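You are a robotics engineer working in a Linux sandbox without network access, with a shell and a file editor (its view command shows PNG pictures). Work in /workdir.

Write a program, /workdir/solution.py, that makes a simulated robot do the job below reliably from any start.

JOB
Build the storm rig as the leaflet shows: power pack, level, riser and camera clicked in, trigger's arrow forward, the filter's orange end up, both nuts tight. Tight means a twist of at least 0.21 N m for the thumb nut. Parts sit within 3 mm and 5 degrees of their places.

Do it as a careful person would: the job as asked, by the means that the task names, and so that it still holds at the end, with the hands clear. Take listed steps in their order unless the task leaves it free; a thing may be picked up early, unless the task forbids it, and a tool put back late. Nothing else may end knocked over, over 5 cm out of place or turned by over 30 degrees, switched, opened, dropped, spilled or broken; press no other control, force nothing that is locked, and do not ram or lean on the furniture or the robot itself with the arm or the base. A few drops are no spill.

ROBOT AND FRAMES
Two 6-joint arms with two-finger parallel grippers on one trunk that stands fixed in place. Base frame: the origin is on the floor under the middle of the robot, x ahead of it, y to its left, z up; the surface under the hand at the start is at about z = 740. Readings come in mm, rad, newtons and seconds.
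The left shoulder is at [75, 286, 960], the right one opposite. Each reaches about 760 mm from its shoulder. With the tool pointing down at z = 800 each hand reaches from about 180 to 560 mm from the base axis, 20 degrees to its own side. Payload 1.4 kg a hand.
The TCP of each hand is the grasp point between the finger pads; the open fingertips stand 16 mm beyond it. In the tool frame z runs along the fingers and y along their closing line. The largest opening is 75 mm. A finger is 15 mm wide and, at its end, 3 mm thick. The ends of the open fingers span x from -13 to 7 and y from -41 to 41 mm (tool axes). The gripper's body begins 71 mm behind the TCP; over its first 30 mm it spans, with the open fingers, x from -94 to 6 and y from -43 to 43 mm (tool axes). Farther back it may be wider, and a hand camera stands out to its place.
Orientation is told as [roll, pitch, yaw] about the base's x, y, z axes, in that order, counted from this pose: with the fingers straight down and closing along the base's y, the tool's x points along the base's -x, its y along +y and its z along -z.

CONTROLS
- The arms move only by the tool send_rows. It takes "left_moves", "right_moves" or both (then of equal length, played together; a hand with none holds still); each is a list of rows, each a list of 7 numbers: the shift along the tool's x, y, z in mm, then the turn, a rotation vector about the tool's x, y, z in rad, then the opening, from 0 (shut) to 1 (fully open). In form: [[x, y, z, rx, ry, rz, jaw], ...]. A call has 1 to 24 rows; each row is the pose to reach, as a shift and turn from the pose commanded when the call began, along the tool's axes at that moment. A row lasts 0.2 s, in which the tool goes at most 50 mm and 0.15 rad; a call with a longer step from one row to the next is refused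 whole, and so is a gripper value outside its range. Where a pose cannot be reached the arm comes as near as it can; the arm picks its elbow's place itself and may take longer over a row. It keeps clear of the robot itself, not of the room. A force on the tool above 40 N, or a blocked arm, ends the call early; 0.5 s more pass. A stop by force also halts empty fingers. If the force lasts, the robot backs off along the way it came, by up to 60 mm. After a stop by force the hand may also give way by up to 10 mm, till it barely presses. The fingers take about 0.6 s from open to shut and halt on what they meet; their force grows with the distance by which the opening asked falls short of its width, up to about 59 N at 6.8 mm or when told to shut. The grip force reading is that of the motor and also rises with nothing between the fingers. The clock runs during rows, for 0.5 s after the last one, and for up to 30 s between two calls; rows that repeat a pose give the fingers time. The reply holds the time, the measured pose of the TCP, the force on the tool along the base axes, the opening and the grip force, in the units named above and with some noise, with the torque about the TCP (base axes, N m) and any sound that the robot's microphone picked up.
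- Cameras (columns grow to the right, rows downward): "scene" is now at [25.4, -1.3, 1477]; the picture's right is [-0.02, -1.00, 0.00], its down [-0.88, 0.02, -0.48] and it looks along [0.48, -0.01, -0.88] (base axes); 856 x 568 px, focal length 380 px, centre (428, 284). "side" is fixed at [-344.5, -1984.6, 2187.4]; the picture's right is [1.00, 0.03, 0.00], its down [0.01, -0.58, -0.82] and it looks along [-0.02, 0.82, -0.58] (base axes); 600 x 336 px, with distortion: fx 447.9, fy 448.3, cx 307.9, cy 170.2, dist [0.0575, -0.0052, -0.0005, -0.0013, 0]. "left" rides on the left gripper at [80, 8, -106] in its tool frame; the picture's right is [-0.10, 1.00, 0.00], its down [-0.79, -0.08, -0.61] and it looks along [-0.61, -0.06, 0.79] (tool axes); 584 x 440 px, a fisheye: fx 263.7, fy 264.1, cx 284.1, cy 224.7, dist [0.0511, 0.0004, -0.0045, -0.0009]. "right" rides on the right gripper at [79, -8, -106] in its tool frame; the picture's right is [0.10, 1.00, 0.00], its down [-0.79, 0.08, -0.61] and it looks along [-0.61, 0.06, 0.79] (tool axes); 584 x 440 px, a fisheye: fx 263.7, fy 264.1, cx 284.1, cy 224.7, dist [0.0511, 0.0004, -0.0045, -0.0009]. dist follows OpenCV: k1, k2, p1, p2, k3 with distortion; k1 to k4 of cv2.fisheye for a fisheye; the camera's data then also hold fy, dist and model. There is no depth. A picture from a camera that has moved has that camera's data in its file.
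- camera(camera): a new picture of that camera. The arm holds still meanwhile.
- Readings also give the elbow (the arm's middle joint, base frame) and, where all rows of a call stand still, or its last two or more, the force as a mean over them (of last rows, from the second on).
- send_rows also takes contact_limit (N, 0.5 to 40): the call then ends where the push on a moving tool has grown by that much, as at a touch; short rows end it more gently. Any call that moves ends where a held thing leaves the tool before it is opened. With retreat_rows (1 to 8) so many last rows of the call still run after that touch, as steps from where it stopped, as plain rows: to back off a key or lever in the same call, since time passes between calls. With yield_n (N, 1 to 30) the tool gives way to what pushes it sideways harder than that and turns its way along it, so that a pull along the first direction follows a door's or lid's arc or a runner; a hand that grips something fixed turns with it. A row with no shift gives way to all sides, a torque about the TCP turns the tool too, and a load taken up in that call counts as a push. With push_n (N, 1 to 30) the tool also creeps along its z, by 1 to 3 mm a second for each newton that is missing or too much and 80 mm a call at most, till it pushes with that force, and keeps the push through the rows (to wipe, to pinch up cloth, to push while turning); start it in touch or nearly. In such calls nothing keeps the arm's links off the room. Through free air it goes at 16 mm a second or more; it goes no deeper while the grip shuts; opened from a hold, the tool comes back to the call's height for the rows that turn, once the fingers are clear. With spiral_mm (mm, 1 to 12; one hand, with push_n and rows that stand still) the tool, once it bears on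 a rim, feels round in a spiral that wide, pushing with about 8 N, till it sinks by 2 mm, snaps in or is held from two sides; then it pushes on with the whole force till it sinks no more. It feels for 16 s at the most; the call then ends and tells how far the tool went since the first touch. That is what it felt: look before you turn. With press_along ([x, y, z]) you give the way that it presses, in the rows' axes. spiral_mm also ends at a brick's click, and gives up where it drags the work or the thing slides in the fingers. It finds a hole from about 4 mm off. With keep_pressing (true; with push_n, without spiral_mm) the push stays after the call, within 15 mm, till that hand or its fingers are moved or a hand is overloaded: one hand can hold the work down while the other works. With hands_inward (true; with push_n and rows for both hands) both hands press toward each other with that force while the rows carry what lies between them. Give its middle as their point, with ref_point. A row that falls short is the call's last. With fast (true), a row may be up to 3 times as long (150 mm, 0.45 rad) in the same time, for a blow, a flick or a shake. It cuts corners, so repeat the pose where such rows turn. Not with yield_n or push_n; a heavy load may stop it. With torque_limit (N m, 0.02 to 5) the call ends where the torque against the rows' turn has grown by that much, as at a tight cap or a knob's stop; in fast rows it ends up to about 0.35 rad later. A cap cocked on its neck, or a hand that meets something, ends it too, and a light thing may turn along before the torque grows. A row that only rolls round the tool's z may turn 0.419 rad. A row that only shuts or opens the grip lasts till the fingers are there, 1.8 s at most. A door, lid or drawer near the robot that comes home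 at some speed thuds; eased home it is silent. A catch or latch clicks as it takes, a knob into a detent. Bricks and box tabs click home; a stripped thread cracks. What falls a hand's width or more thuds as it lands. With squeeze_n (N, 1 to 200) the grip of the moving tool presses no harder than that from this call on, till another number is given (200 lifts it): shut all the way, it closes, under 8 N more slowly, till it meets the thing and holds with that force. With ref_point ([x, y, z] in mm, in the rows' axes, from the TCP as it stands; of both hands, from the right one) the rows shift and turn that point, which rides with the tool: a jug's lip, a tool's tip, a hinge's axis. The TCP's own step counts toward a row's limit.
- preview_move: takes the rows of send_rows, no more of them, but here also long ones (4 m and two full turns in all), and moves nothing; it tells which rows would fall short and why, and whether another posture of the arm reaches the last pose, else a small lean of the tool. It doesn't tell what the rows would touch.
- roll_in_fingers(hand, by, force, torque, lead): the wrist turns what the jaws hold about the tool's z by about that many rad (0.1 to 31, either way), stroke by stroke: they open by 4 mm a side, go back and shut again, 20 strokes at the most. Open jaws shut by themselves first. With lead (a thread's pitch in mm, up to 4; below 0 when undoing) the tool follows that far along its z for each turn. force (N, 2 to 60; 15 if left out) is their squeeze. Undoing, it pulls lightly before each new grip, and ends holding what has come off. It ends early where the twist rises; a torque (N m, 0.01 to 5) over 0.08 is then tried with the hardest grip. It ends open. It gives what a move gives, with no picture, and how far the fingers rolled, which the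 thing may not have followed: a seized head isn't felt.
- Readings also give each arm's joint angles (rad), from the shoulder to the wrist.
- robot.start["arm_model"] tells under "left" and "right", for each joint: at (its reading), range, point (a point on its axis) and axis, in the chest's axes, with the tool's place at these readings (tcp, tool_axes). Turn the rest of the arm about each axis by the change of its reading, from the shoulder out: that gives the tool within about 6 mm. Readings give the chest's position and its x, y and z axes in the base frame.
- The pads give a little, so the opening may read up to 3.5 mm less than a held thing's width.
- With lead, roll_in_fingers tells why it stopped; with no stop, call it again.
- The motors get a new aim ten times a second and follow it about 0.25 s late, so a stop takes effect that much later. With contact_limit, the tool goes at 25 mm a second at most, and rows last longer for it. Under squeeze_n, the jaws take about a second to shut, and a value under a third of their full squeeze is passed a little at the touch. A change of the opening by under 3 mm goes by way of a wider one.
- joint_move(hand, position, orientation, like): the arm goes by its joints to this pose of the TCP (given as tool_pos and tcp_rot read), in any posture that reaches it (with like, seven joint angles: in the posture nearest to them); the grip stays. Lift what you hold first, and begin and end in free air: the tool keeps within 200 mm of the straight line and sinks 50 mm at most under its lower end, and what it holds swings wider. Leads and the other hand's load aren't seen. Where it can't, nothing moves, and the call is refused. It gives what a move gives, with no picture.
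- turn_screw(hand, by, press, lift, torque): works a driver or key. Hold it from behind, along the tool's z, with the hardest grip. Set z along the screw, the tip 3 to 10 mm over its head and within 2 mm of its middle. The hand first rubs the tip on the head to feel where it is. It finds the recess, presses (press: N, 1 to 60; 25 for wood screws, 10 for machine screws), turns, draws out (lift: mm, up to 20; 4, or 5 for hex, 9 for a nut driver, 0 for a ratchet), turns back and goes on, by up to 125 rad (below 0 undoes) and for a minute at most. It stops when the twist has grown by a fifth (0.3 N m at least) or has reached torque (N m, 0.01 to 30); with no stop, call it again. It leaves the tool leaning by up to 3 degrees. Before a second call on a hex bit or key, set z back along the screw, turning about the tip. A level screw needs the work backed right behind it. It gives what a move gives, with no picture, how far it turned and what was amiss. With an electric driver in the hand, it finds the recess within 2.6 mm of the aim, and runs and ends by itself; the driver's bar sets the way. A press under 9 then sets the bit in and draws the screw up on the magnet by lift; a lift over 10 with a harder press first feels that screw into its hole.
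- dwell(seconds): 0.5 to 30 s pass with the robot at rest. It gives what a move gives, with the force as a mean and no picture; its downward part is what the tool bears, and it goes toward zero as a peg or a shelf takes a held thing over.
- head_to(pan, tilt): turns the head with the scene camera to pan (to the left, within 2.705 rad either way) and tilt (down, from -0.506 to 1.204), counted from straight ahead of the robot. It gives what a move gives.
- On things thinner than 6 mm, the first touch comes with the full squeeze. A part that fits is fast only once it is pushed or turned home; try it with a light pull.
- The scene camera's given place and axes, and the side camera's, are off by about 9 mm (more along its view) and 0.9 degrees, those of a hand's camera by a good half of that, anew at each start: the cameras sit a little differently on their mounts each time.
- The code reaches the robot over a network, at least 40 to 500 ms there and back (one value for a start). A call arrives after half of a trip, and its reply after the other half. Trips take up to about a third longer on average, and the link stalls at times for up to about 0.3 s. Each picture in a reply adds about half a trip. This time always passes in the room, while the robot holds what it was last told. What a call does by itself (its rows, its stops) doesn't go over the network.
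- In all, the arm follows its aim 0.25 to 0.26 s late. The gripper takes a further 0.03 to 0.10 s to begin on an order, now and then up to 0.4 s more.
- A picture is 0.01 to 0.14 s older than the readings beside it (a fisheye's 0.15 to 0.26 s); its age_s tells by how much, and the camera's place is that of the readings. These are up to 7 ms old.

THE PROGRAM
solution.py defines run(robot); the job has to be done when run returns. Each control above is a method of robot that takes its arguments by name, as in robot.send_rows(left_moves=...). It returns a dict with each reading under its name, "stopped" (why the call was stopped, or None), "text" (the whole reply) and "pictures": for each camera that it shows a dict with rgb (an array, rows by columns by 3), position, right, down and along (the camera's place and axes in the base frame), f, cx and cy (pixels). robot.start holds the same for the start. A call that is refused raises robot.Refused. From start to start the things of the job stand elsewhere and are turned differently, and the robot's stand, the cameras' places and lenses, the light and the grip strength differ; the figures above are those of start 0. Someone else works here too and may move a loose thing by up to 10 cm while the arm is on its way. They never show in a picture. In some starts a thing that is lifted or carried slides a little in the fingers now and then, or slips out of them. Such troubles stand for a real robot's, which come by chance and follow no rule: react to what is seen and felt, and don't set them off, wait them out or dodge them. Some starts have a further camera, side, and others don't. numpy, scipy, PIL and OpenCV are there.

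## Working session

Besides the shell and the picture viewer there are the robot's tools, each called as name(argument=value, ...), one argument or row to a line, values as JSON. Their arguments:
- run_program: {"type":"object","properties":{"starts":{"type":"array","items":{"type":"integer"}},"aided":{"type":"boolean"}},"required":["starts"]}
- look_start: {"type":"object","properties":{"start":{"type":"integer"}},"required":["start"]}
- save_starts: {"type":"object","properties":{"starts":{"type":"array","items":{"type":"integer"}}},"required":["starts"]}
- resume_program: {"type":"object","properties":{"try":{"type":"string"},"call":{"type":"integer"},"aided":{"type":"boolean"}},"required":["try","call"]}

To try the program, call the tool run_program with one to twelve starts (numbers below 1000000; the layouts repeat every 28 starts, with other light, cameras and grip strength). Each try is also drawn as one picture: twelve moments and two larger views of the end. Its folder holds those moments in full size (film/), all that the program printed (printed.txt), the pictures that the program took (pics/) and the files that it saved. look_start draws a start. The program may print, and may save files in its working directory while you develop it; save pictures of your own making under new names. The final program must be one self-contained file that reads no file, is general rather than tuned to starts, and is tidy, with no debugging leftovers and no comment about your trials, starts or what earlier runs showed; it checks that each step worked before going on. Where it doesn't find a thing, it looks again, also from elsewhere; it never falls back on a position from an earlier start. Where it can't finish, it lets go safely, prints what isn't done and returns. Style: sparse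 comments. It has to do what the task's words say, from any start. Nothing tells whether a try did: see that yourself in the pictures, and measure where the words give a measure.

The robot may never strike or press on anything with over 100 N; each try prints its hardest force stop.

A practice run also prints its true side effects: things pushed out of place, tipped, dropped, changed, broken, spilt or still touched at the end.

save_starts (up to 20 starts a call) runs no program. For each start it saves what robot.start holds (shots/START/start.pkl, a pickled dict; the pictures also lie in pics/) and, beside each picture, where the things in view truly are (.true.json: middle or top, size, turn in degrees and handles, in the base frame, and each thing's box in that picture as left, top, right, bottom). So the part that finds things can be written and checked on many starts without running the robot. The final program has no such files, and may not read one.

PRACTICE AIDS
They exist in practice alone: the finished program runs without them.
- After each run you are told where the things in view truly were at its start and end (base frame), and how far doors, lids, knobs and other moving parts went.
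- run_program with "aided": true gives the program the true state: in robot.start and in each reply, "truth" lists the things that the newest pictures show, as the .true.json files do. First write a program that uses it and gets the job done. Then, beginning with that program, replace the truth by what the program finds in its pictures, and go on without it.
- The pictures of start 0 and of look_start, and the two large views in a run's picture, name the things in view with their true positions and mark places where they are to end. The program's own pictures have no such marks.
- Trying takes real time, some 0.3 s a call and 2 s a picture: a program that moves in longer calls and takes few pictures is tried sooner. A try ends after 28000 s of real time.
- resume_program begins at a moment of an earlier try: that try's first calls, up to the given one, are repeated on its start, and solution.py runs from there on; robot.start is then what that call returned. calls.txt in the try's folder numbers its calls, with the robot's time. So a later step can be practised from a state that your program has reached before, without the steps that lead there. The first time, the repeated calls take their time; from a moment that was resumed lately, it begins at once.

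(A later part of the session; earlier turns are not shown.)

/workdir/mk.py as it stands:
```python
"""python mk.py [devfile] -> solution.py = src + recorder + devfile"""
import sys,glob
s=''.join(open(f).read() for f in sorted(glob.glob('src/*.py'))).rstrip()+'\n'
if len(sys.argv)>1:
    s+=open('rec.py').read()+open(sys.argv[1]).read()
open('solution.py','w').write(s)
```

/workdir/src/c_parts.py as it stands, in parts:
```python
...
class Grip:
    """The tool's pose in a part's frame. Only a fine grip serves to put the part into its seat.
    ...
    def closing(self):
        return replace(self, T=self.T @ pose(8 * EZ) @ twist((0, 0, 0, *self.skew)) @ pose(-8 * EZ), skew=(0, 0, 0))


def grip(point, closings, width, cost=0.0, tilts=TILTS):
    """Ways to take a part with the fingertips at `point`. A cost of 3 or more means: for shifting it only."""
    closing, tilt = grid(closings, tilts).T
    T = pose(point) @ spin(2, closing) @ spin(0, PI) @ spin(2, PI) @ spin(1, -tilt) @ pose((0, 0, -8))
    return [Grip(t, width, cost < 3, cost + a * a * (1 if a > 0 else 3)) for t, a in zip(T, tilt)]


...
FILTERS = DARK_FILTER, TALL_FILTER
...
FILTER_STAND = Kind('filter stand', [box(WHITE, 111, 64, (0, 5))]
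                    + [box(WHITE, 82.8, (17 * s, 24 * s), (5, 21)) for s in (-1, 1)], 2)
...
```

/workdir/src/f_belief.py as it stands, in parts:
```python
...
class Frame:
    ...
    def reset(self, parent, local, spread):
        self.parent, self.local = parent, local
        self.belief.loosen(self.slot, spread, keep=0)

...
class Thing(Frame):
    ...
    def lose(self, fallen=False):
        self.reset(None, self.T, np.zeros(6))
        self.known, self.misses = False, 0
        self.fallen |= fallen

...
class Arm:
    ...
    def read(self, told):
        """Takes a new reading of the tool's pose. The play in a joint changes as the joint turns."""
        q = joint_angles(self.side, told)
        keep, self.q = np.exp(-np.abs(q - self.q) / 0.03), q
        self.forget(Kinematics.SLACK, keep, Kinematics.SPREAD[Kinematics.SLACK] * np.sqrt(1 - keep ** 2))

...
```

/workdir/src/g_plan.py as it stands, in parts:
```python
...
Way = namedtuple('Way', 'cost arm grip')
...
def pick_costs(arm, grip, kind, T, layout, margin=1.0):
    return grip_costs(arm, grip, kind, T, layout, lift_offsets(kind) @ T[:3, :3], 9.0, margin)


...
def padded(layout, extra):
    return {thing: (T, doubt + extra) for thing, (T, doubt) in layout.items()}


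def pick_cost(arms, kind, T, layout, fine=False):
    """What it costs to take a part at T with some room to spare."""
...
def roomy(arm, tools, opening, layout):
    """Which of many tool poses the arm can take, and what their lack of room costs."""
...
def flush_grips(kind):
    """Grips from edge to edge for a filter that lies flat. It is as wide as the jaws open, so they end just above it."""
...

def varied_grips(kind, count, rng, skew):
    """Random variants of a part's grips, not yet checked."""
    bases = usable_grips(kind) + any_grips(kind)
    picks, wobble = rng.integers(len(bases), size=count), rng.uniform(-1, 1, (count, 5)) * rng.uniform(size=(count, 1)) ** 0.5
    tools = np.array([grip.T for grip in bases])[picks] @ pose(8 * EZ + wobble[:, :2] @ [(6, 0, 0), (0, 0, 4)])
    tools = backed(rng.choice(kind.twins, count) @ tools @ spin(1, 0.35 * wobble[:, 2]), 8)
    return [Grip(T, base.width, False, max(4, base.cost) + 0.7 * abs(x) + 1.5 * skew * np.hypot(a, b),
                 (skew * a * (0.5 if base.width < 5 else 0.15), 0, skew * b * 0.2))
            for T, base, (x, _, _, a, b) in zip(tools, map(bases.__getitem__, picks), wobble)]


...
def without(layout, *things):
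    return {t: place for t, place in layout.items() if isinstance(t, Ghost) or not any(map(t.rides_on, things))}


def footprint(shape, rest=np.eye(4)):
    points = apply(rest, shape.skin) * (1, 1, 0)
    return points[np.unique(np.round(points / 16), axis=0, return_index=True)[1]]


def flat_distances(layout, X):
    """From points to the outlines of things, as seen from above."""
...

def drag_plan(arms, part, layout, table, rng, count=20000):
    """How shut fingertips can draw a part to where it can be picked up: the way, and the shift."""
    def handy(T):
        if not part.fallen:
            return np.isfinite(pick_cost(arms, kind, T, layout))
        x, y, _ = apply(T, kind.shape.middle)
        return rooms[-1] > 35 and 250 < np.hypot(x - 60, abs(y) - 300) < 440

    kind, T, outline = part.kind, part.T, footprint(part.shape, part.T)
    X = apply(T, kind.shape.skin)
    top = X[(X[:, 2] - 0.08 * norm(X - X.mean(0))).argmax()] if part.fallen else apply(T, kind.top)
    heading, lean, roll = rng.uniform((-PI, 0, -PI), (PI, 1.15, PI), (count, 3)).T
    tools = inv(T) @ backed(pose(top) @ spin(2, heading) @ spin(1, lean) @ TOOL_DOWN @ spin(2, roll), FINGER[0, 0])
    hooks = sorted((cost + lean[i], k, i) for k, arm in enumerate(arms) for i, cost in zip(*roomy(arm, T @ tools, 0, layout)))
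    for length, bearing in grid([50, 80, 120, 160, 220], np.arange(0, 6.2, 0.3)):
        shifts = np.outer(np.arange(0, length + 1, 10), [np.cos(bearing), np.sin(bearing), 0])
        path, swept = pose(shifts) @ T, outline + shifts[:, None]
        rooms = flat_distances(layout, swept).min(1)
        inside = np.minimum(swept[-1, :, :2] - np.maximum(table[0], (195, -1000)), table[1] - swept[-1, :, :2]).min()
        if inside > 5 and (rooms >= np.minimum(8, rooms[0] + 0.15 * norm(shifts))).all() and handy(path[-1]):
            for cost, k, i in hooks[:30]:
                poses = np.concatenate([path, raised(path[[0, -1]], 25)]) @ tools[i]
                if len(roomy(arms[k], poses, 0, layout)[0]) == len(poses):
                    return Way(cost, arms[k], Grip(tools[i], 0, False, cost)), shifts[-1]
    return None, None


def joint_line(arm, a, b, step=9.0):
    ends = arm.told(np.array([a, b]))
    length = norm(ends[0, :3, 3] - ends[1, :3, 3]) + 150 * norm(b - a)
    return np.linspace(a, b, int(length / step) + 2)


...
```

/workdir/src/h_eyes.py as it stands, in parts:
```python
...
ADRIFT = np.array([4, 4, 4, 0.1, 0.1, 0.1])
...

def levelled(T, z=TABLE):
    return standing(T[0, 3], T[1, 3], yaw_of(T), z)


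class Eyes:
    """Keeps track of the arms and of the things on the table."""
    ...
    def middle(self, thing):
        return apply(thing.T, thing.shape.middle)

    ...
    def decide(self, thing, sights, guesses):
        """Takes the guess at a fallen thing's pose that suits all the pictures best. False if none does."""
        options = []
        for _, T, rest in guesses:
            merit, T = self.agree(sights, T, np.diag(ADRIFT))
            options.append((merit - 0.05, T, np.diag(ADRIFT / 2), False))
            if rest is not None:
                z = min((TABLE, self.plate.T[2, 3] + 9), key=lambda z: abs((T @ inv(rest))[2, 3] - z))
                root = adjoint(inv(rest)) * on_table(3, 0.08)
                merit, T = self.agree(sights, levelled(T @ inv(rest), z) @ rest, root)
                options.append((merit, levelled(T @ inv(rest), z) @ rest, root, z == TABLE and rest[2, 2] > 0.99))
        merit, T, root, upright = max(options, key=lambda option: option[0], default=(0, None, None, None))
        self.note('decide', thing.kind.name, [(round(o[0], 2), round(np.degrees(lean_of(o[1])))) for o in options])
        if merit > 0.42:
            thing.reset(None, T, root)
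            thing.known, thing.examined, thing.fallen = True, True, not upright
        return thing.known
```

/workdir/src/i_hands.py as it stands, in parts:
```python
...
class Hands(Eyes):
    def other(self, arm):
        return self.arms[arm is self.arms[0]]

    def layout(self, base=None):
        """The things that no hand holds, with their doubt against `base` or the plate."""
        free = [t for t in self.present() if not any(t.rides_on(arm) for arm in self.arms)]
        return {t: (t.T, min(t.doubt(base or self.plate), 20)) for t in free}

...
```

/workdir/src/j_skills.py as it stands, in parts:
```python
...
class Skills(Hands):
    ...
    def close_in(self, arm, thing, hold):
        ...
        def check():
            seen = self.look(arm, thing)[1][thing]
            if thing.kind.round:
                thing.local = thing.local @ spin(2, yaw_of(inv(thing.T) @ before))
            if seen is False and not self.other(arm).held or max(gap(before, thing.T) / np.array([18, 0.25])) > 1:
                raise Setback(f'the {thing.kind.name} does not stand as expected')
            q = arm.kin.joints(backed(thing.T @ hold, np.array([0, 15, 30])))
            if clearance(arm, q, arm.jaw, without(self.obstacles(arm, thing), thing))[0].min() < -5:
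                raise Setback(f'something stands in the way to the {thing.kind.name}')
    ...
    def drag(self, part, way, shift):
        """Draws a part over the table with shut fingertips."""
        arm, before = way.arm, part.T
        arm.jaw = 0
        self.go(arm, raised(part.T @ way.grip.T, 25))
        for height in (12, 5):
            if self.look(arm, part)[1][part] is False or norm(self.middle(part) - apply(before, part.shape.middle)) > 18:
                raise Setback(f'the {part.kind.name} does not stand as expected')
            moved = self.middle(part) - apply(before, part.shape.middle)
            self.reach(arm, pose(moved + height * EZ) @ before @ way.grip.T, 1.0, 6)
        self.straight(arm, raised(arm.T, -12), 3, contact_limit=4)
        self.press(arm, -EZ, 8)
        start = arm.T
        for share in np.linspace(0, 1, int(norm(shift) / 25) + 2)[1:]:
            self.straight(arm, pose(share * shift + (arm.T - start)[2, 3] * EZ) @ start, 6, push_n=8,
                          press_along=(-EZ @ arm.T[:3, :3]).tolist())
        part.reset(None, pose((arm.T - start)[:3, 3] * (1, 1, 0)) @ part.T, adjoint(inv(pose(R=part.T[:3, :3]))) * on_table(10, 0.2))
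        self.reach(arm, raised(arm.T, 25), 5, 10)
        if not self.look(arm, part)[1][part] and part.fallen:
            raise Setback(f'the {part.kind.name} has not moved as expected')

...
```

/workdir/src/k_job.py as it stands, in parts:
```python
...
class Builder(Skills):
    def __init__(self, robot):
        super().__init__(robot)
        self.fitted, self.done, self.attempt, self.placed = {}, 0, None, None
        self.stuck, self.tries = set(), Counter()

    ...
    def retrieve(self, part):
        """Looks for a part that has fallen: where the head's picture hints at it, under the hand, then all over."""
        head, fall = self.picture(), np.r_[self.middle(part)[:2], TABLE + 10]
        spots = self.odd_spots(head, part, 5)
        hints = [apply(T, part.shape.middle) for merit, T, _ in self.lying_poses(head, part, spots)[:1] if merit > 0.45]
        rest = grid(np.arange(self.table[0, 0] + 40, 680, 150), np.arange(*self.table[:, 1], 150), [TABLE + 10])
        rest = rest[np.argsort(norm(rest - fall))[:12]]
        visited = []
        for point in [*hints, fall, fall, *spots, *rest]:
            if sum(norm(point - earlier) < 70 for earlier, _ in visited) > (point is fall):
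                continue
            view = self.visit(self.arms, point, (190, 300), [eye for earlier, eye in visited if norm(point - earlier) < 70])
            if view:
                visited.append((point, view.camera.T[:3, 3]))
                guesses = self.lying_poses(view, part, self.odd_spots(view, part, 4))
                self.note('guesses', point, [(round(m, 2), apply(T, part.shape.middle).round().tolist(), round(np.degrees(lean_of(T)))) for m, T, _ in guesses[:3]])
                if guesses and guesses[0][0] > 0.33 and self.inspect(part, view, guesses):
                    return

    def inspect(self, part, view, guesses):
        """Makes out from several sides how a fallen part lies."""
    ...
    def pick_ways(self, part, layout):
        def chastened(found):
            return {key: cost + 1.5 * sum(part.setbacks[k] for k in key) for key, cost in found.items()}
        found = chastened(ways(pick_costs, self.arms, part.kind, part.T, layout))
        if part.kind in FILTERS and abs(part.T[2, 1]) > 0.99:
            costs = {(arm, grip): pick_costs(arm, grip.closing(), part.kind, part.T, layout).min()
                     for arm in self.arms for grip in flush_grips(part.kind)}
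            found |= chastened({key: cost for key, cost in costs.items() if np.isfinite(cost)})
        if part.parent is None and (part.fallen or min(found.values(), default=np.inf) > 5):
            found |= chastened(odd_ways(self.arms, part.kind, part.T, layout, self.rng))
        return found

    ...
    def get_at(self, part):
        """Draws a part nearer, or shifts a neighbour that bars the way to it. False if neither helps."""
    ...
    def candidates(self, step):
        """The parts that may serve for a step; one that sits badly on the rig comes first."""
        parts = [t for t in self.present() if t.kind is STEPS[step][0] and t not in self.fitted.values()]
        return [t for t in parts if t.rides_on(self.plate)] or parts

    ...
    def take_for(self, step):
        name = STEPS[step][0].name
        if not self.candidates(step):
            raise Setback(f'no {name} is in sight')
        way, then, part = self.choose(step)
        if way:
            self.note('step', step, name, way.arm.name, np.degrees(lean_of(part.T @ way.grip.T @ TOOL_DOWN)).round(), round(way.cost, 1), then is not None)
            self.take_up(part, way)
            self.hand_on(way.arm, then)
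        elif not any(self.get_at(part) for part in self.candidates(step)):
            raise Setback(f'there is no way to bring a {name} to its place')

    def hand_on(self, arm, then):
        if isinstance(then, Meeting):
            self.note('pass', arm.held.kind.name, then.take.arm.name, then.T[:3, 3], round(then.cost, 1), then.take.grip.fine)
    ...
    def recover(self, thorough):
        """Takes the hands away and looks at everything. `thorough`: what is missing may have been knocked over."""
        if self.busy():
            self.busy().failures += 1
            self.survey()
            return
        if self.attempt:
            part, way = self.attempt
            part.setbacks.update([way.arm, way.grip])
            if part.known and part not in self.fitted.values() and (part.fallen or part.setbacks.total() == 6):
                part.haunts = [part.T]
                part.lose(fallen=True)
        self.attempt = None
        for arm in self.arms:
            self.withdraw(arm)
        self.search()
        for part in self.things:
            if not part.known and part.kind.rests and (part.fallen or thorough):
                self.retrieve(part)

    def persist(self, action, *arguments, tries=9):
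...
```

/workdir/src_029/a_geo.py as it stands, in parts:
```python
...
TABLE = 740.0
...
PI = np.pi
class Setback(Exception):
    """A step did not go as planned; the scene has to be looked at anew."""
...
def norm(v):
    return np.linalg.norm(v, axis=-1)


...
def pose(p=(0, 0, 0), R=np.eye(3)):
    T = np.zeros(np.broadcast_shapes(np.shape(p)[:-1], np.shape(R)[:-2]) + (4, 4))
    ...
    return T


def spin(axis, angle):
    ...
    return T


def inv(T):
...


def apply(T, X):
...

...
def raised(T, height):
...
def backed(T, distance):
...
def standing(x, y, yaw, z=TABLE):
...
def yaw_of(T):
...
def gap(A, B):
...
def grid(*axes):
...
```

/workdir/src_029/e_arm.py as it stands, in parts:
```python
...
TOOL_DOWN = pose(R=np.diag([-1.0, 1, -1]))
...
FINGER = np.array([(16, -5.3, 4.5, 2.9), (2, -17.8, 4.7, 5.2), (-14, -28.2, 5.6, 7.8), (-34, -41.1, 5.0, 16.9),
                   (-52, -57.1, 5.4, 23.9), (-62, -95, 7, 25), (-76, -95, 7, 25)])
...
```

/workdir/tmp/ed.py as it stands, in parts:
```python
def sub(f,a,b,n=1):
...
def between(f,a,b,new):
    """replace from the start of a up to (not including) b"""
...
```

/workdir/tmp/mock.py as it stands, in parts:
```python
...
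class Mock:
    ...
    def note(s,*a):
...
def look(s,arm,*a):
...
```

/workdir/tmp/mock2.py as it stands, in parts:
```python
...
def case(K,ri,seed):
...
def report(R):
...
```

```bash
cd /workdir && cat src/f_belief.py | sed -n 60,134p; cat tmp/x_main.py; cat tmp/ed.py; cat tmp/sd.py
```

```text
    def nudge(self, change):
        self.local = self.local @ twist(change)

    def reset(self, parent, local, spread):
        self.parent, self.local = parent, local
        self.belief.loosen(self.slot, spread, keep=0)

    def rides_on(self, other):
        return self is other or isinstance(self.parent, Frame) and self.parent.rides_on(other) or self.parent is other


class Thing(Frame):
    def __init__(self, belief, kind):
        super().__init__(belief, np.eye(4), np.zeros(6))
        self.kind, self.shape = kind, kind.shape
        self.known = self.examined = self.fallen = False
        self.misses, self.not_at, self.haunts, self.setbacks = 0, [], [], Counter()

    def lose(self, fallen=False):
        self.reset(None, self.T, np.zeros(6))
        self.known, self.misses = False, 0
        self.fallen |= fallen

    def doubt(self, base):
        """By how much its outside may lie off against another frame, in mm."""
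        v = np.diag(self.belief.spread(self, base))
        return 1.5 * np.sqrt(v[:2].max() + (0 if self.kind.round else v[5] * self.shape.hi[:2].max() ** 2))


class Arm:
    def __init__(self, belief, name):
        self.belief, self.name, self.side = belief, name, 1 if name == 'right' else -1
        self.kin = Kinematics(self.side, Kinematics.MEAN)
        self.slot = belief.add(self, Kinematics.SPREAD)
        self.q, self.opening, self.jaw = np.zeros(6), FULL_OPENING, FULL_OPENING
        self.held = self.grip = self.camera = None
        self.aim, self.failures, self.sure = np.eye(4), 0, True
        self.nudge(0)
        self.grasp = Frame(belief, np.eye(4), np.zeros(6), self)

    def nudge(self, change):
        self.kin = Kinematics(self.side, self.kin.values + change)
        self.T, self.rates = self.kin.frames(self.q)[3], None

    def jacobian(self):
        if self.rates is None:
            others = Kinematics(self.side, self.kin.values + 1e-5 * np.eye(len(self.slot)))
            self.rates = untwist(others.frames(self.q)[3] @ inv(self.T)).T / 1e-5
        J = np.zeros((6, len(self.belief.P)))
        J[:, self.slot] = self.rates
        return J

    def forget(self, part, keep, spread):
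        change = np.zeros(len(self.slot))
        change[part] = self.kin.values[part] * (keep - 1)
        self.belief.loosen(self.slot[part], spread, keep)
        self.nudge(change)

    def read(self, told):
        """Takes a new reading of the tool's pose. The play in a joint changes as the joint turns."""
        q = joint_angles(self.side, told)
        keep, self.q = np.exp(-np.abs(q - self.q) / 0.03), q
        self.forget(Kinematics.SLACK, keep, Kinematics.SPREAD[Kinematics.SLACK] * np.sqrt(1 - keep ** 2))

    def bear(self, mass):
        self.forget(Kinematics.LOAD, 0.0, 0.015 * mass * (Kinematics.SPREAD[Kinematics.SAG] > 0))

    def holds(self):
        width = self.grip.width
        return max(width - (4.5 if self.grip.fine else 7), 0.35) < self.opening < width + (2.5 if self.grip.fine else 8)

    def told(self, q):
        return link_frames(self.side, q)[3]


def main(R): _run(R)
def sub(f,a,b,n=1):
    f=[x for x in __import__('glob').glob('/workdir/src/'+f+'*')][0] if len(f)==1 else f
    s=open(f).read(); assert s.count(a)>=1,(f,a); open(f,'w').write(s.replace(a,b) if n==0 else s.replace(a,b,n))
def between(f,a,b,new):
    """replace from the start of a up to (not including) b"""
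    f=[x for x in __import__('glob').glob('/workdir/src/'+f+'*')][0] if len(f)==1 else f
    s=open(f).read(); i=s.index(a); j=s.index(b,i+len(a)) if b else len(s); open(f,'w').write(s[:i]+new+s[j:])
"""compact drop log: python tmp/sd.py RUNGLOB"""
import sys,glob,pickle,numpy as np
def sh(n): return n.split()[-2][:4] if 'filter' in n and 'holder' not in n else n.split()[-1][:5]
def v(x): return '('+','.join(f'{a:.0f}' for a in x)+')'
for d in sorted(glob.glob('/workdir/runs/'+sys.argv[1])):
    L=pickle.load(open(d+'/calls.pkl','rb')); n=L[0][2].get('offset',0)-1; out='== '+d.split('/')[-1]; last=''; best=0
    for name,kw,r,t in L:
        if name!='note':
            n+='refused' not in r; continue
        k=r[0]; s=''
        if k=='CASE': s=f'\n{n} {sh(r[1])}'
        if k=='DROP': s=f'DROP{v(r[2])}'
        if k=='decide': best=max([o[0] for o in r[2]],default=0)
        if k in('RETRIEVED','END'): s=f'{n}{k[0]}'+(f'{best:.2f}' if k!='END' else '')+(f'{v(r[2])}{r[3]}' if r[1] else '-')+(f'/{v(r[4][0])}{r[4][1]}' if r[4] else '')
        if k=='step': s=f'{sh(r[2]) if len(sys.argv)>2 else ""}{r[3][0]}{r[4]:.0f}[{r[5]:.0f}]'
        if k=='pass': s=f'{n}PASS{r[2][0]}'
        if k=='down': s=f'>{r[1]}'
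        if k in('aside','drag'): s=k+'-'+sh(r[1])+'X'*(r[2] is None)
        if k=='tip down': s='flush'
        if k in('FINE','CASEOK','CASEFAIL','NOSPOT'): s=k.replace('CASE','')
        if k=='CRASH': s='CRASH '+str(r[1])[-300:]
        if k in('witness','slid'): s=f'{n}{k}{v(r[1])}'
        if k=='PRINT': s='!'+' '.join(r[1].replace('Setback: ','').replace('the ','').split())[:48]
        if s and s!=last: out+=' '+(f'{n}' if s[0]=='!' else '')+s
        last=s or last
    print(out)
```

```bash
cd /workdir && cat src/c_parts.py
```

```text
# ---------------------------------------------------------------- the kit

# Colours of level faces against the table's, and how bright upright faces are against level ones.
BLACK, SHINY_BLACK, HOLE = (0.26, 0.26, 0.26, 0.62), (0.3, 0.26, 0.18, 0.6), (0.13, 0.12, 0.12, 1)
GREY, SCREEN, SLATE = (0.5, 0.51, 0.53, 0.62), (0.5, 0.52, 0.52, 0.62), (0.55, 0.64, 0.7, 0.7)
SILVER, BRASSY, STEEL = (0.88, 0.87, 0.85, 0.77), (1.0, 0.9, 0.6, 0.7), (0.72, 0.71, 0.71, 1)
WHITE, PAPER, CLEAR = (1.1, 1.09, 1.05, 0.85), (1.25, 1.22, 1.18, 1), (0.85, 0.82, 0.78, 1)
YELLOW, ORANGE, AMBER = (1.13, 0.91, 0.3, 0.65), (1.25, 0.66, 0.34, 0.56), (0.66, 0.3, 0.14, 1)
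RED, DARK_RED, LIME = (1.0, 0.36, 0.33, 0.6), (0.29, 0.05, 0.04, 1), (1.1, 1.22, 0.48, 0.7)
GREEN, BLUE, MIRROR = (0.46, 0.82, 0.55, 0.6), (0.35, 0.54, 0.79, 0.61), (0.88, 0.88, 0.88, 0.93)
ALONG_Y, ALONG_X = (0, PI), (PI / 2, -PI / 2)
ENDS, SIDES, FLAT = [(0, 0), (0, 180)], [(0, 90), (180, 90), (90, 90), (-90, 90)], [(90, 90)]
TILTS = np.radians([-25, -12, 0, 10, 20, 30, 38, 44, 50, 60, 70, 80])


@dataclass(eq=False)
class Grip:
    """The tool's pose in a part's frame. Only a fine grip serves to put the part into its seat.

    The fingers close on the part turned by `skew`, which it loses as it settles between the pads.
    """
    T: np.ndarray
    width: float
    fine: bool
    cost: float
    skew: tuple = (0, 0, 0)

    def closing(self):
        return replace(self, T=self.T @ pose(8 * EZ) @ twist((0, 0, 0, *self.skew)) @ pose(-8 * EZ), skew=(0, 0, 0))


def grip(point, closings, width, cost=0.0, tilts=TILTS):
    """Ways to take a part with the fingertips at `point`. A cost of 3 or more means: for shifting it only."""
    closing, tilt = grid(closings, tilts).T
    T = pose(point) @ spin(2, closing) @ spin(0, PI) @ spin(2, PI) @ spin(1, -tilt) @ pose((0, 0, -8))
    return [Grip(t, width, cost < 3, cost + a * a * (1 if a > 0 else 3)) for t, a in zip(T, tilt)]


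def shows_foot(grip):
    x, _, z = inv(grip.T)[:3, 3] - (80, 0, -106)
    return x < 0.04 * z


class Kind:
    """A sort of thing. Its grips are given but for its symmetry.

    turns: how many turns about z leave it the same (0: round); entry: where it begins to enter its seat;
    lift: how high it comes free; drop: how far over its seat the fingers have to leave it;
    top: where fingertips can press it home; clicks: whether it has to click in;
    falls: how it can lie after a fall, in degrees as for Shape.lying.
    """

    def __init__(self, name, solids, turns=1, grips=(), entry=0.0, lift=10.0, drop=0.0, mass=0.05, top=None,
                 clicks=False, falls=()):
        self.name, self.shape, self.mass, self.top, self.clicks = name, Shape(solids), mass, top, clicks
        self.rests = [self.shape.lying(*np.radians(fall)) for fall in falls]
        self.grips = [replace(g, cost=g.cost + 2 * (not shows_foot(g))) for g in grips]
        self.lift, self.drop = lift, drop
        self.entry = entry * EZ if np.isscalar(entry) else np.array(entry, float)
        self.round, self.period = not turns, 2 * PI / (turns or 24)
        self.twins = spin(2, np.arange(turns or 24) * self.period)


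def plate_solids():
    solids = [box(YELLOW, 250, 170, (4, 9)), rod(SHINY_BLACK, 26, (88, -64), (9, 16), bore=18.7)]
    for s in (-1, 1):
        solids += frame(SHINY_BLACK, (97 * s, -20), (17, 17), (23.6, 23.6), (9, 41))
        solids.append(rod(BRASSY, 8, (92 * s, 52), (9, 34.5), fillet=1.3))
    return (solids + frame(SHINY_BLACK, (0, 58), (73, 41), (77.4, 44.8), (9, 21.8))
            + frame(SHINY_BLACK, (0, -8), (37.4, 47.4), (44.8, 54.8), (9, 22.7)))


def camera_solids():
    return [box(BLACK, 123, (10, 51.5), (8.8, 62.4), 2), box(SILVER, 123, (10, 51.5), (62.4, 78), 1.5),
            rod(BLACK, 58.8, (0, 42), (-50, 8), 1), rod(SILVER, 58.8, (0, 42), (8, 10), 1),
            box(BLACK, 70, (-52, -50), (8, 78)), box(BLACK, (-61.1, -37.9), (-5.7, 14), (11.7, 62.8), 5),
            rod(BLACK, 20, (39.9, 31.8), (78, 83.5)), rod(BLACK, 18, (-32, 33.7), (78, 83.5)),
            rod(RED, 8.8, (-51, 21.7), (78, 81)), box(SILVER, 38, (11, 50.5), (78, 90), top=(30, (18.8, 51.5))),
            box(SILVER, (6, 12), (22.8, 46.6), (90, 96.8)), box(SILVER, (-12, -6), (22.8, 46.6), (90, 96.8)),
            box(SCREEN, (-42.3, 35.2), (50.5, 51.8), (13.9, 58.3)), box(BLACK, 21.8, (48.5, 52), (70.1, 85.7)),
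            box(BLACK, 36.5, (-9.7, 44), (0, 8))]


def holder_solids():
    solids = [box(GREY, 84, (3.6, 11.5), (77, 83)), box(PAPER, 24.2, (5, 10.2), (82, 83.1)),
              box(GREY, 82, (-11.4, 3.2), (0, 3.3))]
    for s in (-1, 1):
        solids.append(box(GREY, (38.4 * s, 42 * s), (-11.4, 11.5), (0, 82)))
        solids += [box(GREY, (x * s, 42 * s), y, (0, 82))
                   for x, y in ((31.1, (8.8, 11.5)), (32.1, (3.6, 6.2)), (32.1, (-5.6, 0.4)), (32.1, (-11.4, -8.6)))]
    return solids


ARROW = [[(-0.05, -15, z), (0.05, -15, z), (6.1, -4.9, z), (-6.1, -4.9, z)] for z in (29, 30.1)]
POST_SOLIDS = [box(STEEL, 16, 16, (0, 186)), rod(SILVER, 8, (0, 0), (186, 204), fillet=1)]

PLATE = Kind('ground plate', plate_solids(), 1,
             grip((0, -8, 20), ALONG_X, 44.8, 3) + grip((0, -8, 20), ALONG_Y, 54.8, 3), lift=0, mass=1.1)
LEVEL = Kind('bubble level', [rod(MIRROR, 25, (0, 0), (7, 18.8), fillet=1), rod(MIRROR, 17.5, (0, 0), (0, 7)),
                              rod(LIME, 21, (0, 0), (18, 18.9))], 0,
             grip((0, 0, 19), [0], 25), entry=7, top=(0, 0, 19), clicks=True, falls=[*ENDS, (0, 62), (0, 90)])
PACK = Kind('power pack', [box(BLACK, 70.6, 38.4, (1.5, 40), 2), box(BLACK, 71, 39, (0, 1.5)),
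                           box(GREEN, 66.6, (-14.3, -8.2), (39, 40.1))], 2,
            grip((0, 0, 30), [0], 38.4) + grip((22, 0, 32), ALONG_Y, 38.4, 3) + grip((0, 0, 32), [PI / 2], 70.6, 4),
            entry=13, mass=0.2, top=(0, 0, 40), clicks=True, falls=ENDS + SIDES)
WEIGHT = Kind('round weight', [rod(GREY, 50, (0, 0), (0, 16), fillet=1, bore=10.5),
                               rod(HOLE, 10.5, (0, 0), (0, 15))], 0,
              grip((0, 0, 11.5), [0], 50) + grip((-4, 0, 14), [0], 50, 3, TILTS[4:9]), entry=25.5, drop=1.5,
              mass=0.25, top=(0, 0, 16), falls=[(0, 0), (0, 90)])
RISER = Kind('camera riser', [box(BLUE, 36.3, 46.3, (0, 39.7)), box(BLUE, 48.1, 66, (39.7, 45)),
                              *frame(BLUE, (0, 0), (38.1, 56.3), (48.1, 66), (45, 52)),
                              box(RED, (23, 28), 28, (40.4, 48.5), 0.8)], 1,
             grip((0, 0, 46), ALONG_Y, 66) + [g for s in (-1, 1) for g in grip((14 * s, 0, 47), ALONG_Y, 66, 3)
                                              + grip((0, 26 * s, 47), [-s * PI / 2], 48.1, 3)],
             entry=13.7, top=(0, 0, 45), clicks=True, falls=[*ENDS, (0, 76), (180, 81), (90, 76), (-90, 76)])
CAMERA = Kind('silver camera', camera_solids(), 1,
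              grip((32, 30.7, 66), ALONG_Y, 41.5) + grip((40, 30.7, 64), ALONG_Y, 41.5, 0.5)
              + grip((0, -20, 44), ALONG_X, 58.8, 3) + grip((-28, 30.7, 73), ALONG_Y, 41.5, 3.5), entry=7,
              mass=0.5, top=(0, 30, 96.8), clicks=True,
              falls=[(0, 0), *SIDES, (-90, 166), (-23, 90), (-150, 90)])
TRIGGER = Kind('lightning trigger', [box(ORANGE, 34, (-19.7, 22.5), (6, 30), 2.5), prism(BLACK, *ARROW),
                                     rod(BLACK, 13, (0, 18), (-22.4, -19), 1), box(BLACK, 18, (-7.5, 10.5), (0, 2)),
                                     box(BLACK, 10, (-5, 8), (2, 6))], 1,
               grip((0, 1.4, 20), ALONG_X, 34) + grip((0, 0, 21), ALONG_Y, 45, 3), entry=(0, 22, 0),
               falls=[*ENDS, *SIDES, (0, 37), (180, 37)])
HOLDER = Kind('filter holder', holder_solids(), 1,
              grip((0, 7.5, 82), ALONG_Y, 8) + [g for s in (-1, 1) for g in grip((38 * s, 0, 66), ALONG_Y, 23, 3)
                                                + grip((36.6 * s, 0, 62), ALONG_X, 11, 3.5)], entry=75,
              top=(0, 7.5, 83), falls=ENDS + SIDES)
DARK_FILTER = Kind('square dark filter', [box(BLACK, 75, 2, (0, 75))], 2,
                   [g for x in (0, -20, 20) for g in grip((x, 0, 71), [0], 2, abs(x) / 20)], entry=79.7, lift=24,
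                   drop=22, falls=FLAT)
TALL_FILTER = Kind('tall graduated filter',
                   [box(colour, 75, 2, z) for colour, z in
                    zip(np.linspace(CLEAR, AMBER, 6), itertools.pairwise((0, 42, 47, 52, 57, 63, 100)))], 2,
                   [g for x in (0, -20, 20) for g in grip((x, 0, 94), [0], 2, abs(x) / 20)], entry=79.7, lift=24,
                   top=(0, 0, 100), falls=FLAT)
FILTERS = DARK_FILTER, TALL_FILTER
POST = Kind('roof post', POST_SOLIDS, 4,
            [g for z in (172, 140, 110) for g in grip((0, 0, z), [0], 16, (172 - z) / 200)]
            + grip((-4, 0, 140), [0], 16, 1.5, TILTS[8:]),
            entry=32, lift=34, top=(0, 0, 204), falls=FLAT)
RACKED = *FILTERS, POST
ROOF = Kind('rain roof', [box(SLATE, 230, 160, (0, 3)), box(BLACK, 69, 13.6, (3, 24), 1.5)]
            + [rod(SILVER, 8.5, (97 * s, 0), (2.5, 3.1)) for s in (-1, 1)], 2,
            grip((0, 0, 15), [0], 13.6) + grip((0, 0, 16), [PI / 2], 69, 2), entry=18, falls=ENDS)
NUT = Kind('thumb nut', [rod(RED, 30, (0, 0), (4.5, 14), fillet=0.7, bore=8.4), rod(RED, 16, (0, 0), (0, 4.5)),
                         rod(DARK_RED, 8.4, (0, 0), (4.5, 13.7))], 0,
           grip((0, 0, 11), [0], 30, 0, [0]) + grip((0, 0, 11.5), [0], 30, 3), entry=15, drop=6,
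           falls=[*ENDS, (0, 90)])
FILTER_STAND = Kind('filter stand', [box(WHITE, 111, 64, (0, 5))]
                    + [box(WHITE, 82.8, (17 * s, 24 * s), (5, 21)) for s in (-1, 1)], 2)
POST_STAND = Kind('post stand', [box(WHITE, 115, 37, (0, 5))]
                  + [box(WHITE, (22.6 * s, 47.4 * s), 24.8, (5, 30)) for s in (-1, 1)], 2)
LEAFLET = Kind('leaflet', [prism(PAPER, *[[(x, y + d, z) for x, d in ((-210, 0), (210, 0), (210, 3), (-210, 3))]
                                          for y, z in ((0, 0), (148, 257))])])
SHELF = Shape([box(GREY, (-200, 159), 860, (793, 856))], 50)

# The leaflet's order: part, the step that it sits on (None: the plate), and its place there.
STEPS = [(LEVEL, None, (88, -64, 9)), (PACK, None, (0, 58, 9)),
         (WEIGHT, None, (-92, 52, 9)), (WEIGHT, None, (92, 52, 9)),
         (RISER, None, (0, -8, 9)), (CAMERA, 4, (0, -17.2, 45)), (TRIGGER, 5, (0, 34, 92)),
         (HOLDER, 5, (0, -58.2, 3)), (DARK_FILTER, 7, (0, 1.9, 3.3)), (TALL_FILTER, 7, (0, -7.1, 3.3)),
         (POST, None, (97, -20, 9)), (POST, None, (-97, -20, 9)), (ROOF, None, (0, -20, 195)),
         (NUT, 12, (97, 0, 3)), (NUT, 12, (-97, 0, 3))]
```

```bash
cd /workdir && cat > tmp/e34.py <<'EOF'
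exec(open('tmp/ed.py').read())
# 1 cap the search
sub('k',"""                if guesses and guesses[0][0] > 0.33 and self.inspect(part, view, guesses):
                    return
""","""                if guesses and guesses[0][0] > 0.33 and self.inspect(part, view, guesses):
                    return
        self.vain_searches[part] += 1
""")
sub('k',"self.stuck, self.tries = set(), Counter()","self.stuck, self.tries, self.vain_searches = set(), Counter(), Counter()")
sub('k',"if not part.known and part.kind.rests and (part.fallen or thorough):","if not part.known and part.kind.rests and (part.fallen or thorough) and self.vain_searches[part] < 3:")
# 3 look again at what cannot be got at
sub('k',"""        elif not any(self.get_at(part) for part in self.candidates(step)):
""","""        elif not any(self.get_at(part) for part in self.candidates(step)):
            for part in self.candidates(step):
                if part.fallen:
                    part.question()
""")
sub('k',"""                part.haunts = [part.T]
                part.lose(fallen=True)
        self.attempt = None""","""                part.question()
        self.attempt = None""")
sub('f',"""    def doubt(self, base):""","""    def question(self):
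        \"\"\"Has it looked for anew, also where it was thought to lie.\"\"\"
        self.haunts = [self.T]
        self.lose(fallen=True)

    def shows_poorly(self):
        return self.fallen and self.setbacks.total() > 2

    def doubt(self, base):""")
sub('h',"""            options.append((merit - 0.05, T, np.diag(ADRIFT / 2), False))
""","""            sunk = max(TABLE - apply(T, thing.shape.skin)[:, 2].min(), 0)
            options.append((merit - 0.05 - 0.015 * max(sunk - 2, 0), raised(T, sunk), np.diag(ADRIFT / 2), False))
""")
# 4 trust
sub('j',"if seen is False and not self.other(arm).held or max(gap(before, thing.T) / np.array([18, 0.25])) > 1:",
"""unseen = seen is False and not (self.other(arm).held or thing.shows_poorly())
            if unseen or max(gap(before, thing.T) / np.array([18, 0.25])) > 1:""")
sub('j',"""            if self.look(arm, part)[1][part] is False or norm(self.middle(part) - apply(before, part.shape.middle)) > 18:
                raise Setback(f'the {part.kind.name} does not stand as expected')
            moved = self.middle(part) - apply(before, part.shape.middle)
""","""            unseen = self.look(arm, part)[1][part] is False and not part.shows_poorly()
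            moved = self.middle(part) - apply(before, part.shape.middle)
            if unseen or norm(moved) > 18:
                raise Setback(f'the {part.kind.name} does not stand as expected')
""")
# 2 drag
between('g',"def drag_plan(","def joint_line(",'''def drag_plan(arms, part, layout, table, rng, count=20000):
    """How shut fingertips can draw a part to where it can be picked up: the way, and the shift."""
    def handy(T, room):
        if not part.fallen:
            return np.isfinite(pick_cost(arms, kind, T, layout))
        if kind in FILTERS:
            return bool(flush_ways(arms, kind, levelled(T @ inv(kind.rests[0])) @ kind.rests[0], padded(layout, 7)))
        x, y, _ = apply(T, kind.shape.middle)
        return rooms[-1] > room and 250 < np.hypot(x - 60, abs(y) - 300) < 440

    kind, T, outline = part.kind, part.T, footprint(part.shape, part.T)
    X = apply(T, kind.shape.skin)
    top = X[(X[:, 2] - 0.08 * norm(X - X.mean(0))).argmax()] if part.fallen else apply(T, kind.top)
    top[2] = max(top[2], TABLE + 5)
    heading, lean, roll = rng.uniform((-PI, 0, -PI), (PI, 1.15, PI), (count, 3)).T
    tools = inv(T) @ backed(pose(top) @ spin(2, heading) @ spin(1, lean) @ TOOL_DOWN @ spin(2, roll), FINGER[0, 0])
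    hooks = sorted((cost + lean[i], k, i) for k, arm in enumerate(arms) for i, cost in zip(*roomy(arm, T @ tools, 0, layout)))
    for room, length, bearing in grid([35, 18], [50, 80, 120, 160, 220], np.arange(0, 6.2, 0.3)) if hooks else ():
        shifts = np.outer(np.arange(0, length + 1, 10), [np.cos(bearing), np.sin(bearing), 0])
        path, swept = pose(shifts) @ T, outline + shifts[:, None]
        rooms = flat_distances(layout, swept).min(1)
        inside = np.minimum(swept[-1, :, :2] - np.maximum(table[0], (195, -1000)), table[1] - swept[-1, :, :2]).min()
        if inside > 5 and (rooms >= np.minimum(8, rooms[0] + 0.15 * norm(shifts))).all() and handy(path[-1], room):
            for cost, k, i in hooks[:30]:
                poses = np.concatenate([path, raised(path[[0, -1]], 25)]) @ tools[i]
                if len(roomy(arms[k], poses, 0, layout)[0]) == len(poses):
                    return Way(cost, arms[k], Grip(tools[i], 0, False, cost)), shifts[-1]
    return None, None


''')
sub('g',"def varied_grips(",'''def flush_ways(arms, kind, T, layout):
    found = {(arm, grip): pick_costs(arm, grip.closing(), kind, T, layout).min() for arm in arms for grip in flush_grips(kind)}
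    return {key: cost for key, cost in found.items() if np.isfinite(cost)}


def varied_grips(''')
between('k',"            costs = {(arm, grip): pick_costs(arm, grip.closing()","        if part.parent is None and (part.fallen or min","            found |= chastened(flush_ways(self.arms, part.kind, part.T, layout))\n")
sub('h','''def levelled(T, z=TABLE):
    return standing(T[0, 3], T[1, 3], yaw_of(T), z)


''','')
print(open('src/a_geo.py').read())
EOF
python tmp/e34.py; cat tmp/mock2.py
```

```text
"""Builds the storm rig with two arms, guided by the head camera and the hand cameras.

Lengths are in mm, angles in rad, poses are 4x4 matrices.
"""
import itertools
import re
from collections import Counter, namedtuple
from dataclasses import dataclass, replace
from functools import lru_cache

import cv2
import numpy as np
from scipy.linalg import block_diag
from scipy.sparse.csgraph import dijkstra
from scipy.spatial.distance import cdist
from scipy.spatial.transform import Rotation

TABLE = 740.0
EX, EY, EZ = np.eye(3)
PI = np.pi


class Setback(Exception):
    """A step did not go as planned; the scene has to be looked at anew."""


class NoWay(Setback):
    """An arm finds no free way; it has not moved."""


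# ---------------------------------------------------------------- geometry

def norm(v):
    return np.linalg.norm(v, axis=-1)


def unit(v):
    return v / (norm(v)[..., None] + 1e-12)


def pose(p=(0, 0, 0), R=np.eye(3)):
    T = np.zeros(np.broadcast_shapes(np.shape(p)[:-1], np.shape(R)[:-2]) + (4, 4))
    T[..., :3, :3], T[..., :3, 3], T[..., 3, 3] = R, p, 1
    return T


def spin(axis, angle):
    i, j = (axis + 1) % 3, (axis + 2) % 3
    T = np.tile(np.eye(4), np.shape(angle) + (1, 1))
    T[..., i, i] = T[..., j, j] = np.cos(angle)
    T[..., j, i], T[..., i, j] = np.sin(angle), -np.sin(angle)
    return T


def inv(T):
    R = np.swapaxes(T[..., :3, :3], -1, -2)
    return pose(-(R @ T[..., :3, 3:])[..., 0], R)


def apply(T, X):
    X = np.asarray(X, float)
    return X @ np.swapaxes(T[..., :3, :3], -1, -2) + (T[..., :3, 3] if X.ndim == 1 else T[..., None, :3, 3])


def twist(v):
    v = np.asarray(v, float)
    return pose(v[..., :3], Rotation.from_rotvec(v[..., 3:].copy()).as_matrix())


def untwist(T):
    return np.concatenate([T[..., :3, 3], Rotation.from_matrix(T[..., :3, :3]).as_rotvec()], -1)


def adjoint(T):
    R = T[:3, :3]
    return np.block([[R, np.cross(T[:3, 3], R.T).T], [np.zeros((3, 3)), R]])


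def raised(T, height):
    return pose(np.multiply.outer(height, EZ)) @ T


def backed(T, distance):
    return T @ pose(np.multiply.outer(distance, -EZ))


def standing(x, y, yaw, z=TABLE):
    return pose(np.stack(np.broadcast_arrays(x, y, z), -1)) @ spin(2, yaw)


def yaw_of(T):
    return np.arctan2(T[..., 1, 0] - T[..., 0, 1], T[..., 0, 0] + T[..., 1, 1])


def lean_of(T):
    return np.arccos(np.clip(T[..., 2, 2], -1, 1))


def wrap(a, period=2 * PI):
    return (a + period / 2) % period - period / 2


def gap(A, B):
    v = untwist(inv(A) @ B)
    return norm(v[..., :3]), norm(v[..., 3:])


def line(A, B, steps):
    return A @ twist(np.outer(np.arange(1, steps + 1) / steps, untwist(inv(A) @ B)))


def grid(*axes):
    return np.stack(np.meshgrid(*axes, indexing='ij'), -1).reshape(-1, len(axes))



"""fallen parts mock: python tmp/mock2.py KIND[:rest,rest] seed0 nseeds"""
src=open('tmp/mock.py').read(); exec(src[:src.index('for s in map(int')])
def ready(s):
    f=f'tmp/ready{s}.pkl'; E,R=world(s)
    if not os.path.exists(f):
        E.attempt=None; E.swing_clear(); E.persist(E.place_plate); E.clear_the_rig(); [E.park(a) for a in E.arms]; open(f,'wb').write(pickle.dumps((freeze(E),R.r)))
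    b,R.r=pickle.load(open(f,'rb')); E=R.E=thaw(b,R); R.log=[]; E.placed=E.plate.T; return E,R
def case(K,ri,seed):
    rng=np.random.default_rng(seed*100+ri); s=int(rng.integers(28)); E,R=ready(s); step=steps_of(K)[0]
    for k in range(step):
        p=E.candidates(k)[-1] if k!=3 and k!=11 else E.candidates(k)[0]; se=E.seat_of(k); p.reset(se.base,se.at,SEAT_SPREAD); E.fitted[k]=p
    part=E.candidates(step)[0]; rest=K.rests[ri]; lay=without(E.layout(),part)
    for o in E.candidates(step)[1:]: o.kind_=o.kind; E.fitted[100]=o
    for _ in range(3000):
        u=rng.uniform(); xy=part.T[:2,3]*u+(1-u)*E.plate.T[:2,3]+rng.normal(size=2)*(25+_/20); T=standing(*xy,rng.uniform(-PI,PI))@rest; X=apply(T,K.shape.skin)
        if flat_distances({t:(P,0) for t,(P,_) in lay.items()},X).min()>2 and (X[:,:2]>E.table[0]).all() and (X[:,:2]<E.table[1]).all() and X[:,0].min()>175: break
    part.reset(None,T,np.r_[1,1,.3,.01,.01,.02]); part.fallen=True
    return E,R,part,step,s
def report(R):
    out=[]
    for l in R.log:
        if l[0]=='step': out.append(f'{l[3][0]}{l[4]:.0f}[{l[5]:.0f}]')
        if l[0]=='down': out.append(f'>{l[1]}')
        if l[0] in('aside','drag'): out.append({'aside':'~','drag':'DRAG'}[l[0]]+l[1].split()[-1][:4]+'X'*(l[2] is None))
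        if l[0]=='pass': out.append(f'PASS{l[2][0]}{l[4]:.0f}')
        if l[0]=='PRINT': out.append('!'+l[1][9:42])
    return ' '.join(out)
if __name__=='__main__' and len(sys.argv)>3:
  Builder.retrieve=lambda s,p:(p.reset(None,p.haunts[0],np.r_[1,1,.3,.01,.01,.02]),setattr(p,'known',True))
  Builder.clear_the_rig0=Builder.clear_the_rig
  for a in sys.argv[3:]:
    K=globals()[a.split(':')[0]]
    for ri in map(int,a.split(':')[1].split(',')) if ':' in a else [i for i,r in enumerate(K.rests) if r[2,2]<.99]:
        for seed in range(int(sys.argv[1]),int(sys.argv[1])+int(sys.argv[2])):
            pr=print; print=lambda *a:None; E,R,part,step,s=case(K,ri,seed); t0=time.time(); print=lambda *a:R.note('PRINT',*a); ok='ok'; xy=E.middle(part)[:2].round()
            try: E.persist(E.do_step,step,tries=3)
            except Setback: ok='FAIL'
            print=pr; print(a.split(':')[0],ri,f'{np.degrees(lean_of(K.rests[ri])):.0f}',f's{seed} L{s}',xy,ok,report(R)[:150],f'{time.time()-t0:.0f}s',flush=True)
```

```bash
cd /workdir && cat > tmp/e35.py <<'EOF'
exec(open('tmp/ed.py').read())
sub('a','''def lean_of(T):''','''def levelled(T, z=TABLE):
    return standing(T[0, 3], T[1, 3], yaw_of(T), z)


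def lean_of(T):''')
sub('g',"""            return bool(flush_ways(arms, kind, levelled(T @ inv(kind.rests[0])) @ kind.rests[0], padded(layout, 7)))
""","""            flat = levelled(min(T @ kind.twins @ inv(kind.rests[0]), key=lean_of)) @ kind.rests[0]
            return bool(flush_ways(arms, kind, flat, padded(layout, 7)))
""")
sub('g',"""    top = X[(X[:, 2] - 0.08 * norm(X - X.mean(0))).argmax()] if part.fallen else apply(T, kind.top)
    top[2] = max(top[2], TABLE + 5)
""","""    top = X[(X[:, 2] - 0.08 * norm(X - X.mean(0))).argmax()] if part.fallen else apply(T, kind.top)
    top = np.maximum(top, (-np.inf, -np.inf, TABLE + 6))
""")
EOF
python tmp/e35.py; python mk.py tmp/x_main.py; python tmp/lint.py; (python tmp/mock2.py 0 5 DARK_FILTER > tmp/o1.txt 2>&1 &  python tmp/mock2.py 0 5 TALL_FILTER > tmp/o2.txt 2>&1; wait); cat tmp/o1.txt tmp/o2.txt
```

```text
arity passed.add((a, b))
unused: ['EX', 'measure']
long lines: 21 164
DARK_FILTER 0 90 s0 L23 [ 400. -243.] ok r180[7] PASSl7 6s
DARK_FILTER 0 90 s1 L21 [ 374. -351.] ok r180[8] PASSl8 4s
DARK_FILTER 0 90 s2 L1 [ 337. -339.] ok r180[7] PASSl7 2s
DARK_FILTER 0 90 s3 L1 [ 343. -305.] ok r180[7] PASSl7 2s
DARK_FILTER 0 90 s4 L22 [ 451. -460.] ok r180[8] PASSl8 2s
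TALL_FILTER 0 90 s0 L23 [ 422. -243.] ok r180[6] PASSl6 4s
TALL_FILTER 0 90 s1 L21 [ 398. -351.] ok r180[8] PASSl8 1s
TALL_FILTER 0 90 s2 L1 [ 364. -339.] ok r180[6] PASSl6 3s
TALL_FILTER 0 90 s3 L1 [ 366. -305.] ok r180[6] PASSl6 2s
TALL_FILTER 0 90 s4 L22 [ 476. -460.] ok r163[10] PASSl10 2s
```

```bash
cd /workdir && cat > tmp/m3.py <<'EOF'
import sys
A=sys.argv[1:]; sys.argv=sys.argv[:1]
exec(open('tmp/mock2.py').read())
Builder.retrieve=lambda s,p:(p.reset(None,p.haunts[0],np.r_[1,1,.3,.01,.01,.02]),setattr(p,'known',True))
K=globals()[A[0]]
for seed in range(int(A[1]),int(A[2])):
    pr=print; print=lambda *a:None; E,R,part,step,s=case(K,0,seed); rng=np.random.default_rng(seed); lay=without(E.layout(),part); st=[t for t in E.things if t.kind is FILTER_STAND][0]
    for _ in range(3000):
        xy=st.T[:2,3]+rng.normal(size=2)*70; T=standing(*xy,rng.uniform(-PI,PI))@K.rests[0]; X=apply(T,K.shape.skin)
        if 1<flat_distances({t:(P,0) for t,(P,_) in lay.items()},X).min()<15 and (X[:,:2]>E.table[0]).all() and (X[:,:2]<E.table[1]).all() and X[:,0].min()>175: break
    part.reset(None,T,np.r_[1,1,.3,.01,.01,.02]); t0=time.time(); print=lambda *a:R.note('PRINT',*a); ok='ok'; xy=E.middle(part)[:2].round()
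    try: E.persist(E.do_step,step,tries=3)
    except Setback: ok='FAIL'
    print=pr; print(A[0],f's{seed} L{s}',xy,ok,report(R)[:150],f'{time.time()-t0:.0f}s',flush=True)
EOF
(python tmp/m3.py DARK_FILTER 0 8 > tmp/o1.txt 2>&1 &  python tmp/m3.py TALL_FILTER 8 16 > tmp/o2.txt 2>&1; wait); cat tmp/o1.txt tmp/o2.txt
```

```text
DARK_FILTER s0 L23 [ 530. -527.] ok r163[10] !the right arm cannot reach there. PASSl4 5s
DARK_FILTER s1 L21 [ 316. -608.] ok r180[8] PASSl8 3s
DARK_FILTER s2 L1 [ 468. -475.] ok r180[8] PASSl8 3s
DARK_FILTER s3 L1 [ 469. -427.] ok r180[8] PASSl8 3s
DARK_FILTER s4 L22 [ 531. -655.] ok DRAGfilt r148[13] PASSl13 3s
DARK_FILTER s5 L18 [ 357. -448.] ok r163[8] PASSl8 2s
DARK_FILTER s6 L8 [ 430. -325.] ok r180[8] PASSl8 2s
Traceback (most recent call last):
  File "/workdir/tmp/m3.py", line 12, in <module>
    try: E.persist(E.do_step,step,tries=3)
         ~~~~~~~~~^^^^^^^^^^^^^^^^^^^^^^^^
  File "/workdir/src/k_job.py", line 361, in persist
    self.recover(attempt > 1)
    ~~~~~~~~~~~~^^^^^^^^^^^^^
  File "/workdir/src/k_job.py", line 354, in recover
    if not part.known and part.kind.rests and (part.fallen or thorough) and self.vain_searches[part] < 3:
                                                                            ^^^^^^^^^^^^^^^^^^
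AttributeError: 'Builder' object has no attribute 'vain_searches'
Traceback (most recent call last):
  File "/workdir/tmp/m3.py", line 12, in <module>
    try: E.persist(E.do_step,step,tries=3)
         ~~~~~~~~~^^^^^^^^^^^^^^^^^^^^^^^^
  File "/workdir/src/k_job.py", line 361, in persist
    self.recover(attempt > 1)
    ~~~~~~~~~~~~^^^^^^^^^^^^^
  File "/workdir/src/k_job.py", line 354, in recover
    if not part.known and part.kind.rests and (part.fallen or thorough) and self.vain_searches[part] < 3:
                                                                            ^^^^^^^^^^^^^^^^^^
AttributeError: 'Builder' object has no attribute 'vain_searches'
```

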